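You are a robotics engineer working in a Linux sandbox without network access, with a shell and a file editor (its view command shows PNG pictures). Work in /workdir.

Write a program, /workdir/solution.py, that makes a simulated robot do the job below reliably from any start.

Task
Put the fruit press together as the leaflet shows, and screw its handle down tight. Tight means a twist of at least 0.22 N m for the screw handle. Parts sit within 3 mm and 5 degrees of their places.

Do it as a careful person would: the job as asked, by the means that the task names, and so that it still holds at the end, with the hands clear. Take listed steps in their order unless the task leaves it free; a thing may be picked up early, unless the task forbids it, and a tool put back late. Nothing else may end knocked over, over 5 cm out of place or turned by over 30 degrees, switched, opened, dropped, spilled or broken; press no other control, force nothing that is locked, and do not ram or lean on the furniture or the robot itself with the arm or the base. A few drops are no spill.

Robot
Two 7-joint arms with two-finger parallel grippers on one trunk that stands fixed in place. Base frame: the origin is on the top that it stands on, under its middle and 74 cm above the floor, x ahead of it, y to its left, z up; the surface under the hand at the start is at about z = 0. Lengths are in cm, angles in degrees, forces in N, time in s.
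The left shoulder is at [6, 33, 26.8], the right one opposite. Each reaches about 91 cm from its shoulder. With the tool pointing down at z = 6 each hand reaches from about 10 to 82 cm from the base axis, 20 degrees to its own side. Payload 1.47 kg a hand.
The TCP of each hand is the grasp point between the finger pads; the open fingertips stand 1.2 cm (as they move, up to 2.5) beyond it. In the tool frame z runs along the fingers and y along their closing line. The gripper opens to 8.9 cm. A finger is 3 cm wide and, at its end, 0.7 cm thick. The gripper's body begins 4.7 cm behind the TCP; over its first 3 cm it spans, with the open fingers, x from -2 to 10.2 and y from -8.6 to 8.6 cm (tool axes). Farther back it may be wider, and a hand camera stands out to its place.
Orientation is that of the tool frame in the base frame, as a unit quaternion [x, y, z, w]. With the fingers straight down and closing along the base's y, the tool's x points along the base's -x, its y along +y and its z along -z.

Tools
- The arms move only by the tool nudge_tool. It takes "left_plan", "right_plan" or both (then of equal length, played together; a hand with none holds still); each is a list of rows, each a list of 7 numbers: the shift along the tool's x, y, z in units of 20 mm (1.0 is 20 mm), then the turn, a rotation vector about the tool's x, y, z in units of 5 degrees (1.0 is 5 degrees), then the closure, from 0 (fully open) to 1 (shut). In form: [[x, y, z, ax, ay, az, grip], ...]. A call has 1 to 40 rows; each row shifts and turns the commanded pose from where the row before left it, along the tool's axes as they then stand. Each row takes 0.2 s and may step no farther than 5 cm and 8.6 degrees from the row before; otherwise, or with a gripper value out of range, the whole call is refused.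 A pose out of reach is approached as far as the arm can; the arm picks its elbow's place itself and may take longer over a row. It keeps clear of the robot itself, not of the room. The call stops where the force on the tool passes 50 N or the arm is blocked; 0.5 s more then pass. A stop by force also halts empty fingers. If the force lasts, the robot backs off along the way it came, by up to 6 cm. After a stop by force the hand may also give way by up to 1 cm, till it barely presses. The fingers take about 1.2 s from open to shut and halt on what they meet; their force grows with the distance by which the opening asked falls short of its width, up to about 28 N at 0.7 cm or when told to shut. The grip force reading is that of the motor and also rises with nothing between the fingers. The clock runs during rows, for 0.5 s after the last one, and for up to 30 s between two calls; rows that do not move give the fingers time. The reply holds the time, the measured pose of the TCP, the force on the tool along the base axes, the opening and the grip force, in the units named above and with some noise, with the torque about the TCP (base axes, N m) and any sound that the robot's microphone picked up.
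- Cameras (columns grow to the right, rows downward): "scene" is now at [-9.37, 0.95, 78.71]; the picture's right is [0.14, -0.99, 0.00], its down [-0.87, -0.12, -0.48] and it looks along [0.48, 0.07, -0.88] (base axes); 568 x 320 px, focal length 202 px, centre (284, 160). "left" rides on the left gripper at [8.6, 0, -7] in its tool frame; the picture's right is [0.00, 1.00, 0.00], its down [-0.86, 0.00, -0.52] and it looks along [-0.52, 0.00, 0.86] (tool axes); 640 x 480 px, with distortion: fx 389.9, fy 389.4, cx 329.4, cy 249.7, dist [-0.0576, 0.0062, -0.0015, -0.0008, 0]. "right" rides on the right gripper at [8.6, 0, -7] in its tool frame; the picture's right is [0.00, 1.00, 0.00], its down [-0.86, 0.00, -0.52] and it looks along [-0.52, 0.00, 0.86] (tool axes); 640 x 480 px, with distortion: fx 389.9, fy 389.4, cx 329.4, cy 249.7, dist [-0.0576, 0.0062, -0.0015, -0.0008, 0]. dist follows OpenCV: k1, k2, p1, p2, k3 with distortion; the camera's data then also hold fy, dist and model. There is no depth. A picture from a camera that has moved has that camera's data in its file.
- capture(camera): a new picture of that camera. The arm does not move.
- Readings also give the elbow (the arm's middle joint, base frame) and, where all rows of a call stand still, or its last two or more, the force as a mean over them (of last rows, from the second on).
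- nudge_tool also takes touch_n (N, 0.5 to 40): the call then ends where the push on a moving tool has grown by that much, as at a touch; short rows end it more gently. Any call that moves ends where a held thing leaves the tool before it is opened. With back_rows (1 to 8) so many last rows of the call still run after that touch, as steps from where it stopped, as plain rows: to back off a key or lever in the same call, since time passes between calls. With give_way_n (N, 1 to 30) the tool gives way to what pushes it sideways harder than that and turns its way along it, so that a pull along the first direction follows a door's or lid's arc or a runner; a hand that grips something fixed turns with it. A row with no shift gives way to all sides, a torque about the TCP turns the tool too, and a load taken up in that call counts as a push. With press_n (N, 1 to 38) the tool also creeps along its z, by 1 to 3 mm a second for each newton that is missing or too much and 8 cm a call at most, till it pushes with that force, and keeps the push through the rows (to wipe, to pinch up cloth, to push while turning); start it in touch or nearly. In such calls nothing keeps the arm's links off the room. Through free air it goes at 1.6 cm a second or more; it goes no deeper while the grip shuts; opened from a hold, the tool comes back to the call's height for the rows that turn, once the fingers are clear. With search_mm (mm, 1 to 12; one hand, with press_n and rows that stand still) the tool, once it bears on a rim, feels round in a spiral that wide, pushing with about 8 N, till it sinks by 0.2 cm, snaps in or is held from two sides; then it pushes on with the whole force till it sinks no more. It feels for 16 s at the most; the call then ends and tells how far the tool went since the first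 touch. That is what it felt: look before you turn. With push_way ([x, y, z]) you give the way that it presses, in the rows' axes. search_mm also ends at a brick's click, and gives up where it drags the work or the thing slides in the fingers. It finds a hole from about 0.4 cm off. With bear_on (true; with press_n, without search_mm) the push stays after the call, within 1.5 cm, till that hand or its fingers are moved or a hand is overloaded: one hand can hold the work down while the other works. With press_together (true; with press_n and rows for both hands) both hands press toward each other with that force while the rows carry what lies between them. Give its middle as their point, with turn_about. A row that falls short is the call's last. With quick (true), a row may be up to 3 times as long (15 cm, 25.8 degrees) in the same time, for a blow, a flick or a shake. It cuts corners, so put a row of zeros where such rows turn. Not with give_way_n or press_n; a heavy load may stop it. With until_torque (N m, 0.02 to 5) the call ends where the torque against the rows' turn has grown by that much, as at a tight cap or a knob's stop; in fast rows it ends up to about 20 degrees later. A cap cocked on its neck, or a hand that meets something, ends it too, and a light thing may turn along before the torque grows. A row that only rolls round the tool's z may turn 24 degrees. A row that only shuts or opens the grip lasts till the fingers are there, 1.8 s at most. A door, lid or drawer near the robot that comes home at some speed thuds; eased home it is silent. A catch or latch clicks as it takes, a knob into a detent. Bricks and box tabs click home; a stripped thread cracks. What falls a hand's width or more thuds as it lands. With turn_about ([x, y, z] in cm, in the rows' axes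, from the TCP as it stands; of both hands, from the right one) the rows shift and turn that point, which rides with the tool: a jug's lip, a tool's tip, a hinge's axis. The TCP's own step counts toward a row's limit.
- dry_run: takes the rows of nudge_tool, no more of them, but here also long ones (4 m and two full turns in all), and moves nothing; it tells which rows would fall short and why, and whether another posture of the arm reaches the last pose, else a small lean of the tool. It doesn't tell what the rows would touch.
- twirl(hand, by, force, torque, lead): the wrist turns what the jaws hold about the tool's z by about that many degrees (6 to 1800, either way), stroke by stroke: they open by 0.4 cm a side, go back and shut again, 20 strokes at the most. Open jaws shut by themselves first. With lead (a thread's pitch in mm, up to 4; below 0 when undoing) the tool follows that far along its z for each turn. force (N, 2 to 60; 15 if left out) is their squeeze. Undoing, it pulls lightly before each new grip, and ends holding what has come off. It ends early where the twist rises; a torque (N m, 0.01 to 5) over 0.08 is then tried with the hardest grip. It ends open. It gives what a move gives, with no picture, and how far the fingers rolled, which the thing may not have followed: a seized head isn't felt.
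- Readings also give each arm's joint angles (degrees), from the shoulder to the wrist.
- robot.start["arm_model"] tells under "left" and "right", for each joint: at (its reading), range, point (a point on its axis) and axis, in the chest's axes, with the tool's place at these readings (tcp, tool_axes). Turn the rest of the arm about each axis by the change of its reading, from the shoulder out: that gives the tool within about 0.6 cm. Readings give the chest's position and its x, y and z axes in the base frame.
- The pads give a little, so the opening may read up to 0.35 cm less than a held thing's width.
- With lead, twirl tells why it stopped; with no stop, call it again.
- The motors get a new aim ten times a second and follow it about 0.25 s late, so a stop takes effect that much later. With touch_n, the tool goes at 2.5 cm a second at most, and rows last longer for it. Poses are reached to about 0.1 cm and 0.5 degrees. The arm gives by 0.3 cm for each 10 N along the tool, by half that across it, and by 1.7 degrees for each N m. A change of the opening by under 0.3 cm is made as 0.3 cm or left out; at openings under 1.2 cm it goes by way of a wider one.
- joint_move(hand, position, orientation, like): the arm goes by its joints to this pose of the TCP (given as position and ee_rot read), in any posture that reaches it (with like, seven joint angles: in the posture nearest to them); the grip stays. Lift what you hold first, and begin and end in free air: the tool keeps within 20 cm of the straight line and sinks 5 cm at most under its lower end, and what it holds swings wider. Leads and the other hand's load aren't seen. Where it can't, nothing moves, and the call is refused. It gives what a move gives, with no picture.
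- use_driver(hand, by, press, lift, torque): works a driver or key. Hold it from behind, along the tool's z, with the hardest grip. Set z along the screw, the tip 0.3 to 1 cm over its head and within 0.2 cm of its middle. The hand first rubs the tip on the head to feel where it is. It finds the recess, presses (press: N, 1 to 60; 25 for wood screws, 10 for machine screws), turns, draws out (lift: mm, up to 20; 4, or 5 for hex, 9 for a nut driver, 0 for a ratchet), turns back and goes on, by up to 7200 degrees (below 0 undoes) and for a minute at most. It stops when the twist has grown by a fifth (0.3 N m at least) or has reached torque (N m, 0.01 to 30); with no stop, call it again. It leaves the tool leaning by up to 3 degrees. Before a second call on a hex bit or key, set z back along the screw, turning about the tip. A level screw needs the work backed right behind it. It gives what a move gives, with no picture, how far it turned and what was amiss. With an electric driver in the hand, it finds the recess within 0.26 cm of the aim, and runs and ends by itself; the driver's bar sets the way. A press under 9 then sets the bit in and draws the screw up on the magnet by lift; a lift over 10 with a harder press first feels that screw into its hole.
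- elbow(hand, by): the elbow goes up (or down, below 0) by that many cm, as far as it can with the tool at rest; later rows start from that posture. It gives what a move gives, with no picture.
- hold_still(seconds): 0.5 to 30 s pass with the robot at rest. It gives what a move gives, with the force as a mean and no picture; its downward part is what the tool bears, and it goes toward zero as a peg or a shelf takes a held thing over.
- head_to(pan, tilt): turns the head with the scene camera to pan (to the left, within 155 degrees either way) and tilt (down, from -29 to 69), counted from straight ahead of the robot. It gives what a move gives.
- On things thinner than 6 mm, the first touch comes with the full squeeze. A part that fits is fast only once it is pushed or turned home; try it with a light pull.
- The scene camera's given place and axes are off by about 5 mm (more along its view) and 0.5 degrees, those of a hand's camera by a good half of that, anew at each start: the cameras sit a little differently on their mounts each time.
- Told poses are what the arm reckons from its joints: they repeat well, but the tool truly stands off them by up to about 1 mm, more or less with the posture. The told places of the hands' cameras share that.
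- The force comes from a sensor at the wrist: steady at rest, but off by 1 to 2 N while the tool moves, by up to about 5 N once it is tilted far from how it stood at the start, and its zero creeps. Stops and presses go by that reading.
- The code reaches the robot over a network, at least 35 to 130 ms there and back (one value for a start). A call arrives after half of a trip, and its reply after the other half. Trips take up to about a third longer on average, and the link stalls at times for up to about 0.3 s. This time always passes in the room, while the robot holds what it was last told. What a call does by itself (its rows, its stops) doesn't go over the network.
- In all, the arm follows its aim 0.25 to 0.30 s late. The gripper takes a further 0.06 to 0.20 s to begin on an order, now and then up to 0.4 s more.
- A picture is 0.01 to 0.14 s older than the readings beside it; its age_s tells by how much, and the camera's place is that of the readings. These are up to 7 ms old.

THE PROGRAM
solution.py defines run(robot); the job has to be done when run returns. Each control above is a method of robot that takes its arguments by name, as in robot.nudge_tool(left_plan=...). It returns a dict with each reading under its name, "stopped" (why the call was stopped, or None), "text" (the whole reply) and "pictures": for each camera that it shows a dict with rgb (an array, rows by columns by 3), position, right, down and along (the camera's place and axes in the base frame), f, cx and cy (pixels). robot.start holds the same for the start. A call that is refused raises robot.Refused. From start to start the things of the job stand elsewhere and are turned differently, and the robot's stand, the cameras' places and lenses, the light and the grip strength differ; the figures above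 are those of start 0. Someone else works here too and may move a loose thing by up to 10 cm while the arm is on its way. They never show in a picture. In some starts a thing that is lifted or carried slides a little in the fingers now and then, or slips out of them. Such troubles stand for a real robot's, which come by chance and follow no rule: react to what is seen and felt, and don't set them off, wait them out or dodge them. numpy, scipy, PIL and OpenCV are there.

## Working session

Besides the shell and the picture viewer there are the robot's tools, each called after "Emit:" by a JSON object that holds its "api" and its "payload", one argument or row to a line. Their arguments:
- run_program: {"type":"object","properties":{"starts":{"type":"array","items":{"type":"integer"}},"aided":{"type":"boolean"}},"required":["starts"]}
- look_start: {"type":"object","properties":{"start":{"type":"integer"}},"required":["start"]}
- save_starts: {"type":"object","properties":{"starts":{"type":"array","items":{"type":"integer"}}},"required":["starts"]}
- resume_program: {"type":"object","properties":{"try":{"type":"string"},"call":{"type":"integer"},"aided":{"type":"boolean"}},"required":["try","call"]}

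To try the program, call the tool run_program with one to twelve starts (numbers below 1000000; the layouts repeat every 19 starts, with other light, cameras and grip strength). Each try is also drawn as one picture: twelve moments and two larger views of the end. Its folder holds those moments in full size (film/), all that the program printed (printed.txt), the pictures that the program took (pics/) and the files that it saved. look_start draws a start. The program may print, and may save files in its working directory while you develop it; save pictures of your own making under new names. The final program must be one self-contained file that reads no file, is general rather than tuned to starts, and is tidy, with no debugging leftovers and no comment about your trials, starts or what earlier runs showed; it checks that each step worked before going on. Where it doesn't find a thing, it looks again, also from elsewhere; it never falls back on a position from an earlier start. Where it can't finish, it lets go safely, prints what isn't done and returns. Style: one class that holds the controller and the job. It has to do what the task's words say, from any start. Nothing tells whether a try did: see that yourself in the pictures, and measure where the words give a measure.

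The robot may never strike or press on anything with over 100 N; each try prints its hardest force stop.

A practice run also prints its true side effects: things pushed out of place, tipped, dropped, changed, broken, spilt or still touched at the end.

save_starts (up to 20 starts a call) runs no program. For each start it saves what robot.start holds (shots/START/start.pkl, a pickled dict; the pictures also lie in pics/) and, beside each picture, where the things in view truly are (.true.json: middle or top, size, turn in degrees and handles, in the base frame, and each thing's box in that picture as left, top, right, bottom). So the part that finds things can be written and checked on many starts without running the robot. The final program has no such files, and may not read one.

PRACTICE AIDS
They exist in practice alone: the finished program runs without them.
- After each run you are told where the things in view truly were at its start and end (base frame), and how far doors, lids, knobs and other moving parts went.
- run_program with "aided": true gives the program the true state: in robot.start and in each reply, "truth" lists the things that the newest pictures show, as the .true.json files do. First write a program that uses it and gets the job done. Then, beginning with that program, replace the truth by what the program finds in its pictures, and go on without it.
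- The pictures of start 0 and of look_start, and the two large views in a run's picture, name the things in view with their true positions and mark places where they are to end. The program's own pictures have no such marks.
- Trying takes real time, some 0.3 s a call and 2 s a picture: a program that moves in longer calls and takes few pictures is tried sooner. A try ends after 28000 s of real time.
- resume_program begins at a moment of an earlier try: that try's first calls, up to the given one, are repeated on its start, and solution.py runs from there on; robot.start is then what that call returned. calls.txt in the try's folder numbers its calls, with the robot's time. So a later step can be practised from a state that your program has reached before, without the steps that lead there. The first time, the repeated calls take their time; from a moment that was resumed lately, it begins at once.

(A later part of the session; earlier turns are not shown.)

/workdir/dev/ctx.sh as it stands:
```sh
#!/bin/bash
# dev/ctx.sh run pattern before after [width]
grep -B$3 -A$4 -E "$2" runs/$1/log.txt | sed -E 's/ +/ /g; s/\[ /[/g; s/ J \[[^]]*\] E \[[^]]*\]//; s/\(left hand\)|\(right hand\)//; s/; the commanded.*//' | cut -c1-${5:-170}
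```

```bash
cd /workdir; sed -n 1,400p src/d_job.py
```

```text
# ---------------------------------------------------------------- the job

class FruitPressJob:
    """Controls the two arms, one at a time, and builds the press. A step that fails raises
    RuntimeError."""

    def __init__(self, robot):
        self.robot = robot
        self.reading = robot.start
        self.arms = []
        for name, side in (("left", 1), ("right", -1)):
            self.arm = SimpleNamespace(name=name, side=side, shoulder=np.array([6, 33 * side]), closure=0.0)
            self.arm.aim, self.arm.trust = self.tool(), 10
            self.arm.mount = inverse(self.tool()) @ camera_pose(robot.start["pictures"][name])
            self.arm.correction = np.eye(4)   # where its camera truly sits
            self.arm.base = None              # the pose of the press's base, as this arm reckons it
            self.arms.append(self.arm)
        self.rails = []     # the solids of the rack
        self.loose = []     # parts seen lying about: shape, pose, and whether several views gave it
        self.fitted = []    # parts in the press: shape and pose on the base
        self.failed = []    # the tool's poses at grasps that missed the present part
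        self.balked = None  # the arm that couldn't reach its place
        self.held = None    # the part in the fingers: shape, pose in the tool frame, grasp

    # ------------------------------------------------------------ moving

    def sensed(self, what):
        return self.reading[f"{self.arm.name}_{what}"]

    def tool(self):
        return frame(self.sensed("position"), Rotation.from_quat(self.sensed("ee_rot")).as_rotvec(degrees=True))

    def bearing(self, place):
        x, y = place[:2] - self.arm.shoulder
        return np.degrees(np.arctan2(y, x))

    def winding(self, pose):
        """How far the wrist is wound at a pose: its range runs from about 0 to 360."""
        return self.arm.side * (heading(pose) - self.bearing(pose[:3, 3])) % 360

    def rows(self, goals, step, turn=8.0):
        """Rows along straight lines through the goals; turns keep within the wrist's range."""
        start, side, rows = self.arm.aim, self.arm.side, []
        wrist = self.sensed("joint angles")[6] + 180
        wound = wrist + wrapped(self.winding(start) - wrist)
        for goal in goals:
            swing = wrapped(heading(goal) - heading(start))
            wound += side * (swing - wrapped(self.bearing(goal[:3, 3]) - self.bearing(start[:3, 3])))
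            unwind = 360 * (int(wound < -15) - int(wound > 355))
            swing, wound = swing + side * unwind, wound + unwind
            shift = goal[:3, 3] - start[:3, 3]
            upright = frame(turn=turn_of(start))
            lean = turn_of(inverse(upright) @ yawed(-swing) @ goal)
            count = 1 + int(max(np.linalg.norm(shift) / step, (abs(swing) + np.linalg.norm(lean)) / turn))
            poses = [frame(start[:3, 3] + shift * t) @ yawed(swing * t) @ upright @ frame(turn=lean * t)
                     for t in np.linspace(0, 1, count + 1)]
            rows += [change_to(a, b) / (2, 2, 2, 5, 5, 5) for a, b in zip(poses, poses[1:])]
            start = goal
        return rows

    def plan(self, rows):
        return {f"{self.arm.name}_plan": [[*map(float, row), self.arm.closure] for row in rows]}

    def play(self, rows, **options):
        """Runs the rows; tells whether they ran to their end."""
        for first in range(0, len(rows), 40):
            self.reading = self.robot.nudge_tool(**self.plan(rows[first:first + 40]), **options)
            if self.reading["stopped"]:
                break
        return not self.reading["stopped"]

    def take_up_aim(self):
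        self.arm.aim, self.arm.trust = self.tool(), 1

    def move(self, *goals, step=4.0, **options):
        """Moves through the goals; tells whether it got to the last. The arm stops a little off
        its aim each time, so the aim is reckoned from the rows and only drawn toward the readings."""
        whole = self.play(self.rows(goals, step), **options)
        error = change_to(goals[-1], self.tool())
        miss = np.linalg.norm(error[:3])
        arrived = whole and miss < 1.2 and np.linalg.norm(error[3:]) < 3
        if arrived:
            self.arm.trust = trust = min(self.arm.trust + 1, 10)
            self.arm.aim = goals[-1] @ frame(error[:3] / (trust if miss < 0.25 else 1), error[3:] / trust)
        else:
            self.take_up_aim()
        self.check_hold()
        return arrived

    def press(self, force, **options):
        self.play(np.zeros((3, 6)), press_n=force, **options)
        self.take_up_aim()
        self.check_hold()

    def ask_opening(self, opening):
        """Sets the opening that the next rows ask for."""
        self.arm.closure = float(np.clip(1 - opening / WIDE_OPEN, 0, 1))

    def set_jaws(self, opening):
        self.ask_opening(opening)
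        self.play(np.zeros((1, 6)))

    def check_hold(self):
        if self.held and self.sensed("grip_width") < max(self.held.grasp.width - 0.5, 0.15):
            name, self.held = self.held.shape.name, None
            raise RuntimeError(f"the {name} slipped out of the fingers")

    def aloft(self, pose):
        """The pose, raised till the hand and its load would pass over the press."""
        points = gripper_points(3)
        if self.held:
            points = np.vstack([points, carried(self.held.pose, self.held.shape.edges[:, :3])])
        return raised(max(0, ALOFT - carried(pose, points)[:, 2].min())) @ pose

    def route(self, goal):
        start = self.arm.aim
        if np.hypot(*(goal - start)[:2, 3]) < 1.5 and np.linalg.norm(change_to(start, goal)[3:]) < 12:
            return [goal]
        return [self.aloft(start), self.aloft(goal), goal]

    def crowding(self, pose):
        """By how much the hand comes closer to either shoulder than is comfortable."""
        points = carried(pose, gripper_points(4))[:, :2]
        return max(0, *((10 if arm is self.arm else 17.5) - np.hypot(*(points - arm.shoulder).T).min()
                        for arm in self.arms))

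    def strain(self, pose, wound):
        """How ill a pose suits the arm, whose wrist should be wound about this far."""
        outward = carried(yawed(self.bearing(pose[:3, 3])), (1, 0, 0)) @ pose[:3, 2]
        return (abs(self.winding(pose) - wound) / 60 + 3 * self.crowding(pose) + max(0, slant(pose) - 30) / 5
                + 15 * max(0, outward - 0.42) + NEVER * (self.winding(pose) > 335))

    def reachable(self, goal, *further):
        """Whether the arm gets through these poses, with room to spare."""
        if max(map(self.crowding, (goal, *further))) > 4:
            return False
        goals = self.route(goal) + list(further)
        closer = frame(carried(yawed(self.bearing(goals[-1][:3, 3])), (-1.2, 0, 0))) @ goals[-1]
        rows = self.rows(goals + [closer], 12, 40)
        return "every row is in reach" in self.robot.dry_run(**self.plan(rows))["text"]

    def travel(self, goal):
        if not self.held:
            self.raise_elbow()
        if not self.move(*self.route(goal)):
            raise RuntimeError(f"the {self.arm.name} arm was held up on its way")

    def raise_elbow(self):
        """Brings the elbow back up, if it has swung far out to a side."""
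        if self.sensed("elbow")[2] < 42:
            self.reading = self.robot.elbow(hand=self.arm.name, by=50 - self.sensed("elbow")[2])
            self.take_up_aim()

    def park(self):
        """Takes the hand far out to its own side."""
        place = np.array([30, 62 * self.arm.side, 30])
        self.ask_opening(WIDE_OPEN)
        for wound in (60, 120, 180, 270):
            self.raise_elbow()
            goal = frame(place) @ yawed(self.bearing(place) + self.arm.side * wound) @ DOWN
            if self.reachable(goal) and self.move(*self.route(goal)):
                return
        raise RuntimeError(f"the {self.arm.name} arm can't get out of the way")

    def use(self, arm):
        if arm is not self.arm:
            self.park()
            self.arm = arm

    def arms_for(self, place):
        """Both arms; first the one on whose side of the press this place is."""
        return self.arms[::1 if place[1] > self.arm.base[1, 3] else -1]

    # ------------------------------------------------------------ seeing

    def look(self):
        time.sleep(0.25)
        picture = self.robot.capture(camera=self.arm.name)["pictures"][self.arm.name]
        view = new_view(picture, self.arm.correction)
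        view.tool = camera_pose(picture) @ inverse(self.arm.mount)
        mask_fingers(view, view.tool, self.sensed("grip_width"))
        return view

    def look_at(self, target, wound=45, lean=24, spot=(0, -3, 39)):
        """A view with the target at this spot of the camera's frame; None if out of reach."""
        if not self.held:
            self.ask_opening(WIDE_OPEN)
        for more_wound, less_lean in itertools.product((0, 45, -35, 90, 135), (0, 25)):
            yaw = self.bearing(target) + self.arm.side * (wound + more_wound)
            turned = yawed(yaw) @ pitched(lean - less_lean) @ DOWN
            goal = self.aloft(frame(target - carried(turned @ self.arm.mount, spot)) @ turned)
            room = clearance(carried(goal, gripper_points(WIDE_OPEN)), self.fixtures())
            if room > 1 and self.crowding(goal) < 2 and self.reachable(goal):
                self.travel(goal)
                return self.look()
        return None

    def press_parts(self):
        return [SimpleNamespace(shape=BASE, pose=self.arm.base)] + [
            SimpleNamespace(shape=part.shape, pose=self.arm.base @ part.pose) for part in self.fitted]

    def press_shape(self):
        """The press so far, as one shape. From above, the hoop hides most of the base."""
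        marks = [BASE] + [placed(HOOP, part.pose) for part in self.fitted if part.shape is HOOP]
        return new_shape("base", marks[-1].colour, marks[-1].skin, [mark.edges for mark in marks],
                         BASE.solids + solids_of(self.fitted), period=45)

    def solids(self, but=None):
        return solids_of(self.press_parts() + [part for part in self.loose if part is not but])

    def fixtures(self):
        """Solids that only the hand must mind: the base's tray, the rack, and the leaflet, which
        stands behind the hoop's board."""
        if self.arm.base is None:
            return []
        return [solid @ frame(-self.arm.base[:3, 3]) for solid in (TRAY, LEAFLET)] + self.rails

    def load(self, view):
        """The solids of the held part, as they stood for a view."""
        pose = self.held and view.tool @ self.held.pose
        return solids_of([SimpleNamespace(shape=self.held.shape, pose=pose)] if self.held else [])

    def red_patch(self):
        """Where the largest red thing stands in the head camera's picture, if there is one."""
        view = new_view(self.robot.capture(camera="scene")["pictures"]["scene"])
        places = grid(np.arange(10, 56), np.arange(-40, 41), [4])
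        red = view.colours["red"][pixels(view, places)].reshape(46, 81) == 0
        density = cv2.blur(np.float32(red), (13, 13), borderType=cv2.BORDER_CONSTANT)
        return [places[density.argmax()]] if density.max() > 0.3 else []

    def find_base(self):
        for target in [*self.red_patch(), *grid((30, 45), (5, -20, 30), [4])]:
            view = self.look_at(target)
            for pose in spot_all(view, BASE, target, 18, 1) if view else []:
                return pose
        raise RuntimeError("the base of the press wasn't found")

    def calibrate(self, guess):
        """Finds where the hand's camera truly sits, and the base, from several views of the base;
        tells whether they agreed."""
        stations = [(50, 20, (10, 0, 30)), (50, 20, (-10, 0, 30)), (130, -10, (0, 0, 28)),
                    (210, 20, (0, -6, 30)), (130, 25, (0, -3, 26)), (20, 0, (0, -3, 28)),
                    (170, 10, (8, 0, 30)), (90, 10, (-8, 0, 30))]
        guess = levelled(guess)
        views, poses = [], []
        for station in stations:
            view = self.look_at(carried(guess, (0, 0, 4.5)), *station)
            if view is None:
                continue
            score, pose = home_in([view], BASE, guess, grid(span(1.8, 0.2), span(1.8, 0.2), span(0.8, 0.8)),
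                                  [yawed(angle) for angle in (-3, 0, 3)], [1, 1, 1, 1, 1, 5])
            if score > SEEN:
                views.append(view)
                poses.append(pose)
            for chosen in itertools.combinations(range(len(views)), 4):
                base, correction, misfit = fit_camera([views[i] for i in chosen],
                                                      [poses[i] for i in chosen])
                if misfit < 0.6:
                    self.arm.base, self.arm.correction = base, correction
                    return True
        return False

    def note_base(self, pose):
        """Takes note if the press has been moved."""
        change = change_to(self.arm.base, levelled(pose))
        if np.hypot(*change[:2]) > 0.35 or abs(change[5]) > 1.5:
            change = levelled(pose) @ inverse(self.arm.base)
            for arm in self.arms:
                arm.base = change @ arm.base

    def follow_base(self):
        """Finds the press again, in case it has been moved."""
        turn = yawed(heading(self.arm.base))
        press = placed(self.press_shape(), turn)
        for wound in (45, 135, 90):
            view = self.look_at(self.arm.base[:3, 3], wound, spot=(0, -9, 39))
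            for pose in spot_all(view, press, self.arm.base[:3, 3], 12, 1, self.load(view)) if view else []:
                return self.note_base(pose @ turn)

    def known(self, shape):
        return [part for part in self.loose if part.shape is shape]

    def missing(self, shape):
        """How many parts of this shape are neither fitted nor known to lie somewhere."""
        return COUNTS[shape.name] - sum(part.shape is shape for part in self.fitted + self.loose)

    def forget(self, part):
        self.loose = [other for other in self.loose if other is not part]

    def note_parts(self, view, shape, around):
        """Adds the parts of this shape that the view shows to those that are known."""
        for pose in spot_all(view, shape, around, 24, COUNTS[shape.name], solids_of(self.press_parts())):
            in_press = np.hypot(*(pose - self.arm.base)[:2, 3]) < 8
            if not in_press and all(apart(pose, part.pose) > 3 for part in self.known(shape)):
                self.loose.append(SimpleNamespace(shape=shape, pose=pose, exact=False))

    def search(self, shapes, near=(), views=1, wound=45):
        """Looks over this arm's side of the table till a part of each shape is known, in so many
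        views at least."""
        offsets = np.array([(-5, 27), (8, 27), (0, 42), (-12, 15), (12, 10), (-10, 45), (14, 42), (0, 0)])
        for target in [*near, *(self.arm.base[:3, 3] + (x, y * self.arm.side, 3) for x, y in offsets)]:
            view = self.look_at(target, wound)
            if view is None:
                continue
            views -= 1
            for shape in shapes:
                if shape is STAVE or len(self.known(shape)) < COUNTS[shape.name]:
                    self.note_parts(view, shape, target)
            if views <= 0 and all(self.known(shape) for shape in shapes):
                return

    def search_fallen(self, shape, near):
        """Looks from several sides for a missing part that may lie any way up near a place. One
        that is upright or in the way is to be taken first, any other when the rest are gone."""
        target = np.r_[near[:2], 3]
        self.use(self.arms_for(target)[0] if abs(target[1] - self.arm.base[1, 3]) > 12 else self.arm)
        views = [self.look_at(target, wound, lean, (0, -3, 35))
                 for wound, lean in ((45, 24), (10, 6), (130, 6), (250, 6))]
        views = [view for view in views if view]
        for view, part in itertools.product(views, self.press_parts()[1:] + self.loose):
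            if part.shape.colour == shape.colour:
                mask(view, carried(part.pose, part.shape.edges[:, :3]))
        places = grid(span(20, 1), span(20, 1), np.arange(-2.5, 15)) + target
        x, y, z = (places - self.arm.base[:3, 3]).T
        on_leaflet = (np.c_[x, y, z, 1 + 0 * z] @ LEAFLET.T).max(1) < -1
        places = places[((z < 7) | (np.hypot(x, y) < 10)) & ~on_leaflet]
        for pose in spot_fallen(views, shape, places, self.solids()) if len(views) > 1 else []:
            part = SimpleNamespace(shape=shape, pose=pose, exact=True)
            if self.missing(shape) > 0 and all(np.linalg.norm(middle_of(part) - middle_of(other)) > 2
                                               for other in self.known(shape)):
                first = tilt(pose) < 15 or np.hypot(*(middle_of(part) - self.arm.base[:3, 3])[:2]) < 13
                self.loose.insert(0 if first else len(self.loose), part)

    def find(self, shape, near):
        """The loose parts of this shape. If none is known, they are sought near a place and then
        all over the table, first upright and then any way up."""
        for wound, arm in itertools.product((45, 135), self.arms_for(near)):
            if not self.known(shape):
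                self.use(arm)
                self.search([shape], [near], wound=wound)
        places = grid((-14, 4, 22), span(44, 22), [0]) + self.arm.base[:3, 3]
        for place in sorted(places, key=lambda place: np.linalg.norm(place - near)):
            if not self.known(shape):
                self.search_fallen(shape, place)
        if not self.known(shape):
            raise RuntimeError(f"the {shape.name} wasn't found")
        return self.known(shape)

    # ------------------------------------------------------------ taking a part

    def room_cost(self, pose, opening, solids, strict=False):
        """What a pose of the hand loses for coming close to these solids."""
        room = min(clearance(carried(pose, np.vstack([gripper_points(opening), WRIST])), solids), 1.5)
        return (NEVER if strict else 40) * (room < 0.2) + 20 * max(0, 0.4 - room) - 2 * room

    def first_in_reach(self, options, back):
        """Of options (cost, pose, ...), the cheapest that can be reached from so far back."""
        for cost, pose, *rest in sorted(options, key=lambda option: option[0])[:170]:
            if cost < NEVER / 2 and self.reachable(back(pose), pose):
                return pose, *rest
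        return None

    def plan_grasp(self, part):
        """The best grasp in reach, if any: clear of other things, upright, unlike those that failed."""
        shape = part.shape
        ground = carried(part.pose, shape.edges[:, :3])[:, 2].min()
        solids = self.solids(part) + self.fixtures()
        options = []
        for grasp in [*proper_grasps(shape), *(makeshift_grasps(shape) if part.exact else [])]:
            pose = part.pose @ grasp.tool
            lowest = carried(pose, gripper_points(grasp.width))[:, 2].min()
            if slant(pose) > MOST_SLANT or lowest < ground - 0.3:
                continue
            grasp.opening = grasp.width + (1.2 if part.exact else 2)
            cost = grasp.penalty + (0 if grasp.proper else makeshift_cost(shape, grasp))
            if cost < NEVER / 2:
                cost += self.strain(pose, 70) + self.room_cost(pose, grasp.opening, solids, part.exact)
            cost += 30 * max(0, ground + 0.2 - lowest) + 3 * max(0, MAT + 0.2 - lowest)
            cost += sum(np.linalg.norm(change_to(pose, other)[3:]) < 40 for other in self.failed) * 4
            options.append((cost, pose, grasp))
        best = self.first_in_reach(options, lambda pose: pose @ raised(-shape.depth - HOVER))

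    def drag(self, part):
        """Draws a part out of a tight spot, with the shut fingers pressed on it."""
        things = self.solids(part)
        solids = things + self.fixtures()
        points, middle = carried(part.pose, part.shape.edges[:, :3]), middle_of(part)
        top = raised(min(points[:, 2].max() - middle[2], 1.5) + fingertip(0)) @ frame(middle)
        options = []
        for angle, yaw in itertools.product(range(0, 360, 20), range(0, 360, 90)):
            way, pose = carried(yawed(angle), (6, 0, 0)), top @ yawed(angle + yaw) @ DOWN
            cost = self.strain(pose, 90) - 4 * min(clearance(points + way, solids), 3)
            for share in (0, 0.33, 0.67, 1):
                cost += self.room_cost(frame(share * way) @ pose, 0, solids) / 3
                cost += 10 * max(0, -clearance(points + share * way, things))
            options.append((cost, pose, way))
        best = self.first_in_reach(options, lambda pose: raised(5) @ pose)
        if best:
```

```bash
cd /workdir; sed -n 401,750p src/d_job.py
```

```text
            pose, way = best
            self.ask_opening(0)
            self.travel(raised(5) @ pose)
            self.move(raised(-2) @ pose, step=0.3, touch_n=3)
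            self.move(frame(way) @ self.arm.aim, step=0.4, press_n=4)
            self.take_up_aim()

    def choose(self, shape, near):
        """A loose part and a grasp for it, by the arm that is then in use."""
        for part in self.find(shape, near):
            for arm in sorted(self.arms_for(part.pose[:3, 3]), key=lambda arm: arm is self.balked):
                present, self.arm = self.arm, arm
                grasp = self.plan_grasp(part)
                self.arm = present
                if grasp:
                    self.use(arm)
                    return part, grasp
        self.forget(part)
        self.use(self.arms_for(middle_of(part))[0])
        self.drag(part)
        raise RuntimeError(f"the fingers can't get at the {shape.name}")

    def approach(self, shape):
        """Brings an open hand over a part that a fresh picture shows there; gives part and grasp."""
        near = self.tool()[:3, 3] * (1, 1, 0)
        for _ in range(12):
            part, grasp = self.choose(shape, near)
            near = part.pose[:3, 3]
            self.ask_opening(grasp.opening)
            self.travel(part.pose @ grasp.tool @ raised(-shape.depth - HOVER))
            if part.exact:
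                score, pose = home_in([self.look()], shape, part.pose, grid(*[span(0.2, 0.2)] * 3), [np.eye(4)],
                                      [0.03, 0.03, 0.03, 0.3, 0.3, 0.3], self.solids(part) + self.rails)
            else:
                score, pose = refine(self.look(), shape, frame(near) @ yawed(heading(part.pose)), self.solids(part))
            change, part.pose = inverse(part.pose) @ pose, pose
            if score < SEEN - 0.2 * part.exact:
                self.forget(part)
                if part.exact or shape is STAVE:
                    raise RuntimeError(f"the {shape.name} doesn't lie as it did")
            elif np.linalg.norm(change[:3, 3]) < 1.2 and tilt(change) < 6:
                return part, grasp
        raise RuntimeError(f"the {shape.name} doesn't show clearly")

    def pick(self, shape):
        part, grasp = self.approach(shape)
        pose = part.pose @ grasp.tool
        self.forget(part)
        if not part.exact:
            self.move(pose @ raised(-shape.depth - 0.8))
        self.move(pose, step=0.4, touch_n=8)
        if apart(self.tool(), pose) < 0.3:
            self.set_jaws(0)
        if abs(self.sensed("grip_width") - grasp.width) > 0.4 or self.sensed("grip_width") < 0.15:
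            self.failed.append(pose)
            raise RuntimeError(f"the fingers missed the {shape.name}")
        self.held = SimpleNamespace(shape=shape, pose=grasp.hold, grasp=grasp)
        self.move(raised(2.5) @ pose, step=1.0)

    # ------------------------------------------------------------ fitting a part

    def see_load(self):
        """Measures how the part sits in the fingers, where it may slide and swing between the
        pads. Gives the base's pose, if the same picture shows it."""
        view = self.look()
        pads, hold = view.tool @ raised(1.5), raised(-1.5) @ self.held.pose
        sag = 12 if self.held.shape is HOOP else 0
        score, pose = home_in(
            [view], placed(self.held.shape, hold), pads, grid(span(0.8, 0.2), [0], np.arange(-0.4, 1.3, 0.2)),
            [frame(turn=turn) for turn in grid(span(sag, 4), span(24, 3), [0])],
            [0.2, 0.08, 0.2, 0.5 + sag / 3, 3, 0.7], solids_of(self.press_parts()), doubt=0.02)
        if score > SEEN - 0.1:
            self.held.pose = inverse(view.tool) @ pose @ hold
        score, base = home_in(
            [view], BASE, self.arm.base, grid(span(0.6, 0.2), span(0.6, 0.2), [0]), [np.eye(4)],
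            [0.1, 0.1, 0.02, 0.03, 0.03, 0.3], solids_of(self.press_parts()[1:]) + self.load(view), doubt=0.01)
        if score < SEEN:
            return None
        self.note_base(base)
        return base

    def plan_seat(self, seats, entry):
        """The seat in reach that suits the wrist best, turned as the part will lie, and how far
        above it the hand must stop; entry is the height above it at which the part goes in."""
        shape = self.held.shape
        points = gripper_points(shape.width + 0.8)
        solids = solids_of(self.press_parts())
        options = []
        for seat, angle in itertools.product(seats, range(0, 360, shape.period or 15)):
            pose = self.arm.base @ seat @ yawed(angle) @ inverse(self.held.pose)
            gap = entry
            while gap > 0 and clearance(carried(raised(max(gap - 0.2, 0)) @ pose, points), solids) > 0.25:
                gap = max(gap - 0.2, 0)
            cost = self.strain(pose, 90) + 3 * gap
            if cost < NEVER / 2:
                options.append((cost, seat @ yawed(angle), pose, gap))
        for _, seat, pose, gap in sorted(options, key=lambda option: option[0]):
            if self.reachable(raised(entry + 1.2) @ pose, raised(gap) @ pose):
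                return seat, gap
        self.balked = self.arm
        raise RuntimeError(f"the place of the {shape.name} is out of reach")

    def line_up(self, seat, height):
        """Brings the held part to this height over its seat, by sight; gives the tool's pose
        at which it would be seated."""
        sought = False
        for _ in range(4):
            before = self.held.pose
            self.travel(raised(height) @ self.arm.base @ seat @ inverse(before))
            base = self.see_load()
            if base is None and not sought:
                self.follow_base()
                sought = True
            elif tilt(inverse(before) @ self.held.pose) < 4:
                break
        return (self.arm.base if base is None else base) @ seat @ inverse(self.held.pose)

    def insert(self, seat, entry, gap):
        """Lowers the held part toward its seat, till it is at most gap above it."""
        def left():
            return (self.tool() @ self.held.pose)[2, 3] - seat[2, 3] - gap

        for _ in range(4):
            home = self.line_up(seat, entry + 1.2)
            self.move(raised(entry + 0.5) @ home, step=1.0)
            self.move(raised(gap or -0.2) @ home, step=0.3, touch_n=5)
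            for feel in ({}, {}, {"search_mm": 3}):
                if left() > (3 if gap else 0.25):
                    self.press(9, **feel)
                if 0.25 < left() < entry - gap - 0.8:
                    self.move(raised(-left()) @ self.arm.aim, step=0.3, touch_n=8)
            if left() < 0.25:
                if self.held.shape is HOOP:
                    self.move(raised(left() + 0.1) @ home, step=0.3, touch_n=5)
                return
            self.move(raised(entry + 1.2 - gap - left()) @ self.arm.aim, step=1.0)
        raise RuntimeError(f"the {self.held.shape.name} won't go into its place")

    def let_go(self):
        """Opens the fingers a little and draws them up, or back if they slant."""
        self.held, aim = None, self.arm.aim
        self.set_jaws(min(self.sensed("grip_width") + 0.95, WIDE_OPEN))
        self.move(raised(4) @ aim if slant(aim) < 35 else aim @ raised(-4), step=1.5)

    def bare_spots(self):
        """Places on the table, each with how far it is from the nearest thing that shows there."""
        for offset in ((-3, 17), (8, 17), (-5, 30)):
            target = self.arm.base[:3, 3] + np.multiply((*offset, 0), (1, self.arm.side, 0))
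            view = self.look_at(target)
            if view:
                mask(view, carried(view.tool @ self.held.pose, self.held.shape.edges[:, :3]))
                bare = np.minimum(emboldened(view).distances.min(0), distance_to(view.free == 0))
                spots = grid(span(24, 2), span(24, 2), [0]) + target
                spots = spots[(spots[:, 0] > 12) & (abs(spots[:, 1]) < 58) & (spots[:, 0] < 56)]
                scale = view.focal[0] / np.linalg.norm(spots - view.pose[:3, 3], axis=1)
                return zip(spots, bare[pixels(view, spots)] / scale)
        raise RuntimeError("the table can't be looked over")

    def set_down(self):
        """Stands the held part on a bare spot, as upright as the hand can, and lets go."""
        shape = self.held.shape
        needed = np.hypot(*shape.edges[:, :2].T).max() + 2.5
        spots = sorted(self.bare_spots(), key=lambda entry: self.crowding(frame(entry[0])) - entry[1])[:60]
        before = self.held.pose
        self.see_load()
        if tilt(inverse(before) @ self.held.pose) < 3:
            self.held.pose = before
        solids = self.solids() + self.fixtures()
        upright, _ = stance(shape, self.held.pose, self.held.grasp.width)
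        options = []
        for (spot, bare), yaw in itertools.product(spots, range(0, 360, 30)):
            pose = frame(spot) @ yawed(yaw) @ upright
            cost = self.strain(pose, 90) + self.room_cost(pose, self.held.grasp.width + 1, solids)
            options.append((cost + 10 * max(0, needed - bare) - 0.3 * bare + 0.1 * apart(pose, self.arm.base), pose))
        best = self.first_in_reach(options, lambda pose: raised(4) @ pose)
        if not best:
            raise RuntimeError(f"there is no room to set the {shape.name} down")
        self.travel(raised(4) @ best[0])
        self.move(raised(1.3) @ best[0], step=0.5, touch_n=4)
        self.move(raised(-0.3) @ best[0], step=0.1, touch_n=3)
        self.let_go()

    def empty_hand(self):
        try:
            if self.held:
                return self.set_down()
        except RuntimeError as error:
            print(f"While setting it down, {error}.")
        if self.held:
            self.move(raised(-self.arm.aim[2, 3]) @ self.arm.aim, step=0.4, touch_n=4)
        self.let_go()

    def is_seated(self, shape, seat):
        """Whether the part shows in its place, from here or from elsewhere. If it shows only
        above its place or askew, it counts as loose again."""
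        place = self.arm.base @ seat
        screens = solids_of(self.press_parts())
        sightings = []
        for wound in (None, 45, 135):
            view = self.look_at(place[:3, 3], wound, 0, (0, -3, 22)) if wound else self.look()
            if view is None:
                continue
            score, pose = home_in([view], shape, place, grid(span(0.2, 0.2), span(0.2, 0.2), np.arange(0, 2.3, 0.2)),
                                  [np.eye(4)], [0.3, 0.3, 0.5, 3, 3, 3], screens, doubt=0.01)
            if score > SEEN - 0.1:
                aside, above = np.hypot(*(pose - place)[:2, 3]), (pose - place)[2, 3]
                centred = shape is not HOOP or aside < 0.2
                if centred and abs(above) < (0.5 if shape is STAVE else 0.25) and tilt(pose) < 4.5:
                    return True
                sightings.append(SimpleNamespace(shape=shape, pose=pose, exact=False))
        self.loose = sightings[-1:] + self.loose
        return False

    def fit(self, shape, seats, mouth):
        """Takes a part and puts it on one of the seats, through a mouth at the given height."""
        entry = mouth - seats[0][2, 3]
        self.failed, self.balked = [], None
        for _ in range(10):
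            seat = None
            self.find(shape, self.tool()[:3, 3] * (1, 1, 0))
            try:
                self.pick(shape)
                if self.held.grasp.proper:
                    seat, gap = self.plan_seat(seats, entry)
                    self.insert(seat, entry, gap)
                    self.let_go()
                else:
                    self.set_down()
            except RuntimeError as error:
                print(f"Trying again, since {error}.")
                self.empty_hand()
            near = self.tool()[:3, 3]
            if seat is not None and self.is_seated(shape, seat):
                return self.fitted.append(SimpleNamespace(shape=shape, pose=seat))
            if self.missing(shape) > 0:
                self.search_fallen(shape, near)
        raise RuntimeError(f"the {shape.name} couldn't be fitted")

    # ------------------------------------------------------------ the handle

    def roll(self, angle, **options):
        """Turns the tool about its own axis, clockwise from above; tells whether it ran free."""
        count = int(np.ceil(angle / 7))
        whole = self.play([[0, 0, 0, 0, 0, angle / count / 5]] * count, **options)
        self.take_up_aim()
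        return whole

    def see_handle(self):
        """Brings the hand over the handle, with the wrist turned back, and measures the handle's
        height and turn; gives the grasp on its hub."""
        handle = self.fitted[-1]
        grasp = next(proper_grasps(HANDLE)).tool
        for height in (4, 7):
            guess = min((self.arm.base @ handle.pose @ yawed(flip) for flip in (0, 180)),
                        key=lambda pose: abs(self.stroke(pose @ grasp) - 150))
            self.ask_opening(HANDLE.width + 1.6)
            self.travel(raised(height) @ guess @ grasp)
            score, pose = home_in([self.look()], HANDLE, guess, grid([0], [0], span(0.6, 0.2)),
                                  [yawed(angle) for angle in span(28, 4)], [0.05, 0.05, 0.5, 0.5, 0.5, 10],
                                  solids_of(self.press_parts()[:-1]))
            if score > SEEN - 0.1:
                seen = inverse(self.arm.base) @ pose
                handle.pose = raised(seen[2, 3]) @ yawed(heading(seen))
                return self.arm.base @ handle.pose @ grasp
            self.follow_base()
        raise RuntimeError("the handle doesn't show on the spindle")

    def stroke(self, pose):
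        """How far the wrist may turn clockwise from a pose, with the camera away from the shoulder."""
        return 90 + self.arm.side * (self.winding(pose) - 180)

    def screw_down(self):
        """Turns the handle by half turns till it bears, then by small steps till it is tight."""
        self.use(min(self.arms, key=lambda arm: np.linalg.norm(arm.base[:2, 3] - arm.shoulder)))
        handle = self.fitted[-1]
        for _ in range(30):
            grasp = self.see_handle()
            self.move(grasp, step=1.0)
            idle = self.sensed("moment")[2]
            self.set_jaws(0)
            free = self.roll(self.stroke(grasp), press_n=3, until_torque=0.2)
            twist = 0
            for _ in range(0 if free else 15):
                self.roll(2)
                twist = self.sensed("moment")[2] - idle
                if twist > TIGHT:
                    break
            handle.pose = handle.pose @ yawed(heading(self.tool()) - heading(grasp))
            self.let_go()
            if twist > TIGHT:
                self.see_handle()
                if handle.pose[2, 3] > 15.1:
                    raise RuntimeError("the handle is stuck above the washer")
                return
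        raise RuntimeError("the handle doesn't get tight")

    # ------------------------------------------------------------ the whole job

    def prepare(self):
        """Finds the base, and with each hand the parts on its side."""
        left, right = self.arms
        self.use(left)
        for arm, shapes in ((right, [HOOP, SPACER, WASHER, HANDLE]), (left, [DISC, PLATE, STAVE])):
            self.use(arm)
            if not any(self.calibrate(self.find_base()) for _ in range(3)):
                raise RuntimeError(f"the {arm.name} camera's views of the base don't agree")
            self.search(shapes, views=2)
        right.base = right.base @ yawed(45 * round((heading(left.base) - heading(right.base)) / 45))
        if apart(left.base, right.base) > 0.5:
            right.base = left.base
        headings = np.array([heading(stave.pose) for stave in self.known(STAVE)])
        for stave in self.known(STAVE):
            common = yawed(np.median(wrapped(headings - heading(stave.pose), 180)))
            self.rails += [rail @ inverse(stave.pose @ common) for rail in RAILS]

    def build(self):
        self.prepare()
        self.fit(DISC, [raised(FLOOR)], SPINDLE_TOP)
        for _ in POCKETS:
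            self.fit(STAVE, [pocket for pocket in POCKETS
                             if all(apart(pocket, part.pose) > 1 for part in self.fitted)], 4.8)
        self.fit(HOOP, [raised(11.2)], 12.8)
        self.fit(PLATE, [raised(5.0)], SPINDLE_TOP)
        self.fit(SPACER, [raised(9.0)], SPINDLE_TOP)
        self.fit(SPACER, [raised(11.6)], SPINDLE_TOP)
        self.fit(WASHER, [raised(14.2)], SPINDLE_TOP)
        self.fit(HANDLE, [raised(15.8) @ yawed(angle) for angle in (0, 45, 90, 135)], SPINDLE_TOP)
        self.screw_down()

    def run(self):
        failures = RuntimeError, self.robot.Refused
        try:
            self.build()
            print("The press is put together and its handle is tight.")
        except failures as error:
            missing = Counter(COUNTS) - Counter(part.shape.name for part in self.fitted)
            steps = [f"fit {count} x {name}" for name, count in missing.items()] + ["screw the handle tight"]
            print(f"Stopped, since {error}. Not done: {', '.join(steps)}.")
        try:
            if self.held:
                self.empty_hand()
            self.park()
        except failures as error:
            print(f"The hand isn't clear, since {error}.")


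def run(robot):
    FruitPressJob(robot).run()
```

```bash
cd /workdir; cat dev/logger.py | head -120; dev/ctx.sh 021_start59 "held up" 14 2 220 | head -60
```

```text
# ======== DEV LOGGING (not in the final program)
import pickle, traceback, functools
np.set_printoptions(precision=2, suppress=True, linewidth=250)
_LOG=open('log.txt','w'); _J=[None]; _N=[0]
def log(*a): print(f'[{_N[0]} {_J[0].reading.get("time",0):.0f}]',*a,file=_LOG,flush=True)
def desc(T): return f'{T[:3,3]} h{heading(T):.1f} t{tilt(T):.1f}'
class _Robot:
    def __init__(s,r): s.r=r; s.start=r.start; s.truth=None; s.dry=0; s.Refused=r.Refused
    def __getattr__(s,n):
        f=getattr(s.r,n)
        def g(**k):
            o=f(**k); _N[0]+=1
            if o.get('truth'): s.truth=o['truth']
            if n=='capture': s.pic=o['pictures'][k['camera']]
            elif n=='dry_run':
                s.dry+=1
            else:
                h='left' if 'left_plan' in k or k.get('hand')=='left' else 'right'
                ex=[l[:170] for l in o['text'].split('\n') if l and not l.startswith(('stops so far','time','left_','right_','chest','head','left joints','right joints'))]
                log('   ',h[0],len(k.get(h+'_plan',[])),{a:b for a,b in k.items() if 'plan' not in a} or '',o[h+'_position'],'F',o[h+'_ft_force'],'Mz',o[h+'_moment'][2],'w',o[h+'_grip_width'],'J',[round(j) for j in o[h+'_joint angles']],'E',[round(j) for j in o[h+'_elbow']],*ex[:2])
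            return o
        return g
def _wrap(name,fn):
    f=getattr(FruitPressJob,name)
    def g(self,*a,**k):
        o=f(self,*a,**k); fn(self,o,*a,**k); return o
    setattr(FruitPressJob,name,g)
def _look(j,v):
    pickle.dump({'pic':j.robot.pic,'truth':j.robot.truth,'tool':v.tool,'w':j.sensed('grip_width'),'corr':j.arm.correction,'base':j.arm.base,
       'held':j.held and (j.held.shape.name,j.held.pose),'loose':[(p.shape.name,p.pose) for p in j.loose],'fitted':[(p.shape.name,p.pose) for p in j.fitted]},open(f'v{_N[0]:04d}.pkl','wb'))
_wrap('look',_look)
_wrap('calibrate',lambda j,o,g: log('CAL',j.arm.name,desc(j.arm.base),j.arm.correction[:3,3],turn_of(j.arm.correction)))
_wrap('search',lambda j,o,*a,**k: log('SEARCH',*[f'{p.shape.name[:5]} {desc(p.pose)};' for p in j.loose]))
_wrap('plan_grasp',lambda j,o,p: log('GRASP',j.arm.name,p.shape.name,desc(p.pose),*(['none'] if o is None else ['P' if o.proper else 'M',o.width,'wound',round(j.winding(p.pose@o.tool)),'slant',round(slant(p.pose@o.tool)),'alpha',round(slant(inverse(o.hold)))]),'dry',j.robot.dry))
_wrap('plan_seat',lambda j,o,*a: log('SEAT',j.held.shape.name,desc(o[0]),'gap',round(o[1],2)))
_wrap('is_seated',lambda j,o,s,seat: log('SEATED',s.name,o))
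_wrap('see_load',lambda j,o: log('LOAD',j.held.shape.name,'base moved',None if o is None else change_to(j.arm.base,o)))
_wrap('follow_base',lambda j,o: log('FOLLOW',desc(j.arm.base)))
def _fl(j,o,sh,near):
    T=[t for t in j.robot.truth or [] if sh.name.split()[-1] in t['name'] and 'rack' not in t['name'] and 'board' not in t['name'] and (t['tilt']>3 or sh is not STAVE)]
    log('FALLEN',sh.name,'near',near[:2],*[f'{middle_of(p)} t{tilt(p.pose):.0f};' for p in j.known(sh) if p.exact],'truth',*[f"{t['centre']} t{t['tilt']}" for t in T])
_wrap('search_fallen',_fl)
_wrap('drag',lambda j,o,p: log('DRAG',middle_of(p),j.tool()[:3,3]))
_sd=FruitPressJob.set_down; _lg=FruitPressJob.let_go; _sj=FruitPressJob.set_jaws; _IN=[None]
def _peek(j):
    if _IN[0] is not None and j.robot.truth:
        j.robot.capture(camera=j.arm.name); t=min(j.robot.truth or [{'centre':[0,0,99],'tilt':-1}],key=lambda t:np.linalg.norm(_IN[0][0]-t['centre']))
        _IN[0].append(f"t{t['tilt']}z{t['centre'][2]}")
def set_down(j):
    j._sd=True
    try: _sd(j)
    finally: j._sd=False
def let_go(j):
    if getattr(j,'_sd',0): _IN[0]=[carried(j.tool()@j.held.pose,(0,0,j.held.shape.height/2))]
    _peek(j); _lg(j); _peek(j)
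    if _IN[0]: log('SETDOWN peek',*_IN[0]); _IN[0]=None
def set_jaws(j,o): _sj(j,o); _peek(j)
FruitPressJob.set_down=set_down; FruitPressJob.let_go=let_go; FruitPressJob.set_jaws=set_jaws
_home_in=home_in
def home_in(view,shape,guess,*a,**k):
    s,T=_home_in(view,shape,guess,*a,**k); who=traceback.extract_stack()[-2].name
    if who!='refine': d=inverse(guess)@T; log('  fit',who,shape.name,f'{s:.2f}',d[:3,3],turn_of(d))
    return s,T
_refine=refine
def refine(view,shape,guess,*a,**k):
    s,T=_refine(view,shape,guess,*a,**k); who=traceback.extract_stack()[-2].name
    if who!='spot_all': d=inverse(guess)@T; log('  fit',who,shape.name,f'{s:.2f}',d[:3,3],turn_of(d))
    return s,T
_print=print
def print(*a,**k):
    _print(*a,**k)
    if not k: log('PRINT',*a)
def run(robot):
    _J[0]=j=FruitPressJob(_Robot(robot))
    try: j.run()
    except Exception: log('CRASH',traceback.format_exc()); _print(traceback.format_exc()[-600:])
    t=j.robot.truth
    if t:
        j.robot.capture(camera='scene'); t=j.robot.truth
        log('END',*[f"{x['name'].split()[-1][:2]}{x['centre'][2]}"+(f"t{x['tilt']}" if x['tilt']>1 else '')+(f"{np.array(x['centre'][:2])-j.arm.base[:2,3]}" if 'hoop' in x['name'] else '') for x in t if any(k in x['name'] for k in ('stave','hoop','disc','plate','spacer','washer','handle'))])
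[242 386] LOAD stave base moved [-0.02 0.03 0. -0. 0. 0.07]
[244 386] l 11 [18.12, 9.49, 6.59] F [-0.3, -0.2, -0.2] Mz 0.0 w 3.6
[245 392] l 6 {'touch_n': 4} [18.14, 9.42, 3.85] F [-0.4, -0.4, -0.7] Mz 0.0 w 3.6
[246 394] l 16 {'touch_n': 3} [18.16, 9.38, 2.73] F [-0.2, -0.1, -0.1] Mz 0.02 w 3.6 stopped in row 14 : the force on the tool changed by as much as was asked
[248 397] l 1 [18.13, 9.49, 2.72] F [-0.1, -0.2, -0.4] Mz 0.0 w 4.51
[250 398] l 3 [18.12, 9.46, 6.7] F [-0.1, -0.2, -0.6] Mz 0.0 w 4.51
[251 400] SETDOWN peek [17.3 8.87 0.58] t90z0.6 t90z0.5 t90z0.5
[253 400] l 14 [21.7, 8.2, 28.29] F [-0.5, -0.1, -1.1] Mz -0.01 w 8.83
[256 403] l 9 [15.53, 12.78, 28.17] F [-0.4, -0.3, -0.9] Mz 0.0 w 8.83
[259 406] l 18 [16.53, 5.52, 28.15] F [-0.4, -0.4, -0.2] Mz 0.0 w 8.83
[262 410] l 18 [22.29, 10.04, 28.11] F [-0.1, -0.3, -0.5] Mz 0.0 w 8.83
[263 415] FALLEN stave near [18.12 9.46] [17.16 8.84 0.45] t90; truth [17.2, 8.8, 0.5] t90
[267 415] GRASP left stave [12.82 6.36 0.43] h22.5 t89.8 M 3.6 wound 91 slant 45 alpha 45 dry 60
[268 415] l 30 [22.17, 11.28, 8.93] F [-9.5, 9.1, -4.3] Mz 0.3 w 4.88 stopped in row 30 : the force on the tool passed its limit at 58 N (the readings are from after the stop)
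[268 445] PRINT Trying again, since the left arm was held up on its way.
[269 445] l 1 [21.79, 11.42, 8.65] F [-4.4, 3.1, -2.1] Mz 0.08 w 5.73
[270 447] l 3 [25.2, 12.42, 12.12] F [-0.8, -0.6, -0.5] Mz -0.02 w 5.84
[274 448] GRASP left stave [12.82 6.36 0.43] h22.5 t89.8 M 3.6 wound 91 slant 45 alpha 45 dry 64
[275 448] l 8 [22.75, 10.83, 9.36] F [-2.9, 1.1, 4.7] Mz 0.01 w 5.04 stopped in row 8 : the force on the tool passed its limit at 58 N (the readings are from after the stop)
[275 452] PRINT Trying again, since the left arm was held up on its way.
[276 452] l 1 [22.68, 10.85, 9.36] F [-1.4, 0.4, 0.3] Mz 0.01 w 5.92
[277 453] l 3 [25.06, 12.32, 12.16] F [-0.9, -0.7, -0.5] Mz -0.02 w 5.95
[281 454] GRASP left stave [12.82 6.36 0.43] h22.5 t89.8 M 3.6 wound 91 slant 45 alpha 45 dry 68
[282 454] l 8 [22.15, 11.4, 10.06] F [-0.6, -0.3, 0.4] Mz 0.0 w 4.77 stopped in row 8 : the force on the tool passed its limit at 50 N (the readings are from after the stop)
[282 457] PRINT Trying again, since the left arm was held up on its way.
[283 457] l 1 [22.16, 11.39, 10.06] F [-0.7, -0.6, -0.5] Mz -0.02 w 5.63
[284 458] l 3 [24.69, 12.72, 12.86] F [-1.0, -0.7, -0.5] Mz -0.03 w 5.63
[288 459] GRASP left stave [12.82 6.36 0.43] h22.5 t89.8 M 3.6 wound 91 slant 45 alpha 45 dry 72
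[289 459] l 8 [22.71, 10.82, 9.42] F [-1.3, 0.9, 4.2] Mz 0.01 w 4.96 stopped in row 8 : the force on the tool passed its limit at 58 N (the readings are from after the stop)
[289 462] PRINT Trying again, since the left arm was held up on its way.
[290 462] l 1 [22.62, 10.85, 9.39] F [-1.4, 0.2, 0.3] Mz 0.0 w 5.89
[291 464] l 3 [25.11, 12.26, 12.17] F [-0.9, -0.5, -0.5] Mz -0.01 w 5.89
[295 465] GRASP left stave [12.82 6.36 0.43] h22.5 t89.8 M 3.6 wound 91 slant 45 alpha 45 dry 76
[296 465] l 8 [22.7, 10.91, 9.41] F [-2.7, 1.4, 4.5] Mz -0.01 w 5.12 stopped in row 8 : the force on the tool passed its limit at 72 N (the readings are from after the stop)
[296 469] PRINT Trying again, since the left arm was held up on its way.
[297 469] l 1 [22.67, 11.07, 9.55] F [-1.0, -0.6, -0.2] Mz -0.03 w 6.05
[298 470] l 3 [24.99, 12.43, 12.46] F [-1.1, -0.6, -0.1] Mz -0.01 w 6.05
[302 471] GRASP left stave [12.82 6.36 0.43] h22.5 t89.8 M 3.6 wound 91 slant 45 alpha 45 dry 80
[303 471] l 8 [22.04, 11.35, 9.56] F [-2.1, 0.9, 0.0] Mz 0.03 w 4.72 stopped in row 8 : the force on the tool passed its limit at 50 N (the readings are from after the stop)
[303 474] PRINT Trying again, since the left arm was held up on its way.
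[304 474] l 1 [21.83, 11.49, 9.5] F [-6.8, 4.9, 0.1] Mz 0.12 w 5.47
[305 475] l 3 [24.7, 12.67, 12.39] F [-1.0, -0.7, -0.5] Mz -0.03 w 5.63
[309 476] GRASP left stave [12.82 6.36 0.43] h22.5 t89.8 M 3.6 wound 91 slant 45 alpha 45 dry 84
[310 476] l 8 [21.95, 11.33, 9.94] F [-1.0, -0.7, -0.4] Mz -0.02 w 4.83 stopped in row 8 : the force on the tool passed its limit at 50 N (the readings are from after the stop)
[310 479] PRINT Trying again, since the left arm was held up on its way.
[311 479] l 1 [21.95, 11.33, 9.94] F [-1.1, -0.7, -0.4] Mz -0.02 w 5.73
[312 480] l 3 [24.52, 12.69, 12.74] F [-0.8, -0.7, -0.4] Mz -0.03 w 5.73
[316 482] GRASP left stave [12.82 6.36 0.43] h22.5 t89.8 M 3.6 wound 91 slant 45 alpha 45 dry 88
[317 482] l 8 [22.47, 10.98, 9.43] F [-4.1, 1.5, 2.2] Mz -0.03 w 5.2 stopped in row 8 : the force on the tool passed its limit at 52 N (the readings are from after the stop)
[317 485] PRINT Trying again, since the left arm was held up on its way.
[318 485] l 1 [22.51, 11.09, 9.55] F [-1.4, -0.4, 0.1] Mz -0.04 w 6.11
[319 486] l 3 [24.93, 12.46, 12.49] F [-1.1, -0.6, -0.4] Mz 0.0 w 6.11
[323 487] GRASP left stave [12.82 6.36 0.43] h22.5 t89.8 M 3.6 wound 91 slant 45 alpha 45 dry 92
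[324 487] l 8 [22.74, 10.94, 9.48] F [-2.8, 2.1, 3.6] Mz 0.06 w 5.12 stopped in row 8 : the force on the tool passed its limit at 52 N (the readings are from after the stop)
[324 490] PRINT Trying again, since the left arm was held up on its way.
[325 490] l 1 [22.69, 10.96, 9.48] F [-1.8, 0.1, 0.3] Mz 0.0 w 6.05
[326 492] l 3 [25.27, 12.3, 12.27] F [-0.9, -0.4, -0.6] Mz 0.01 w 6.05
```

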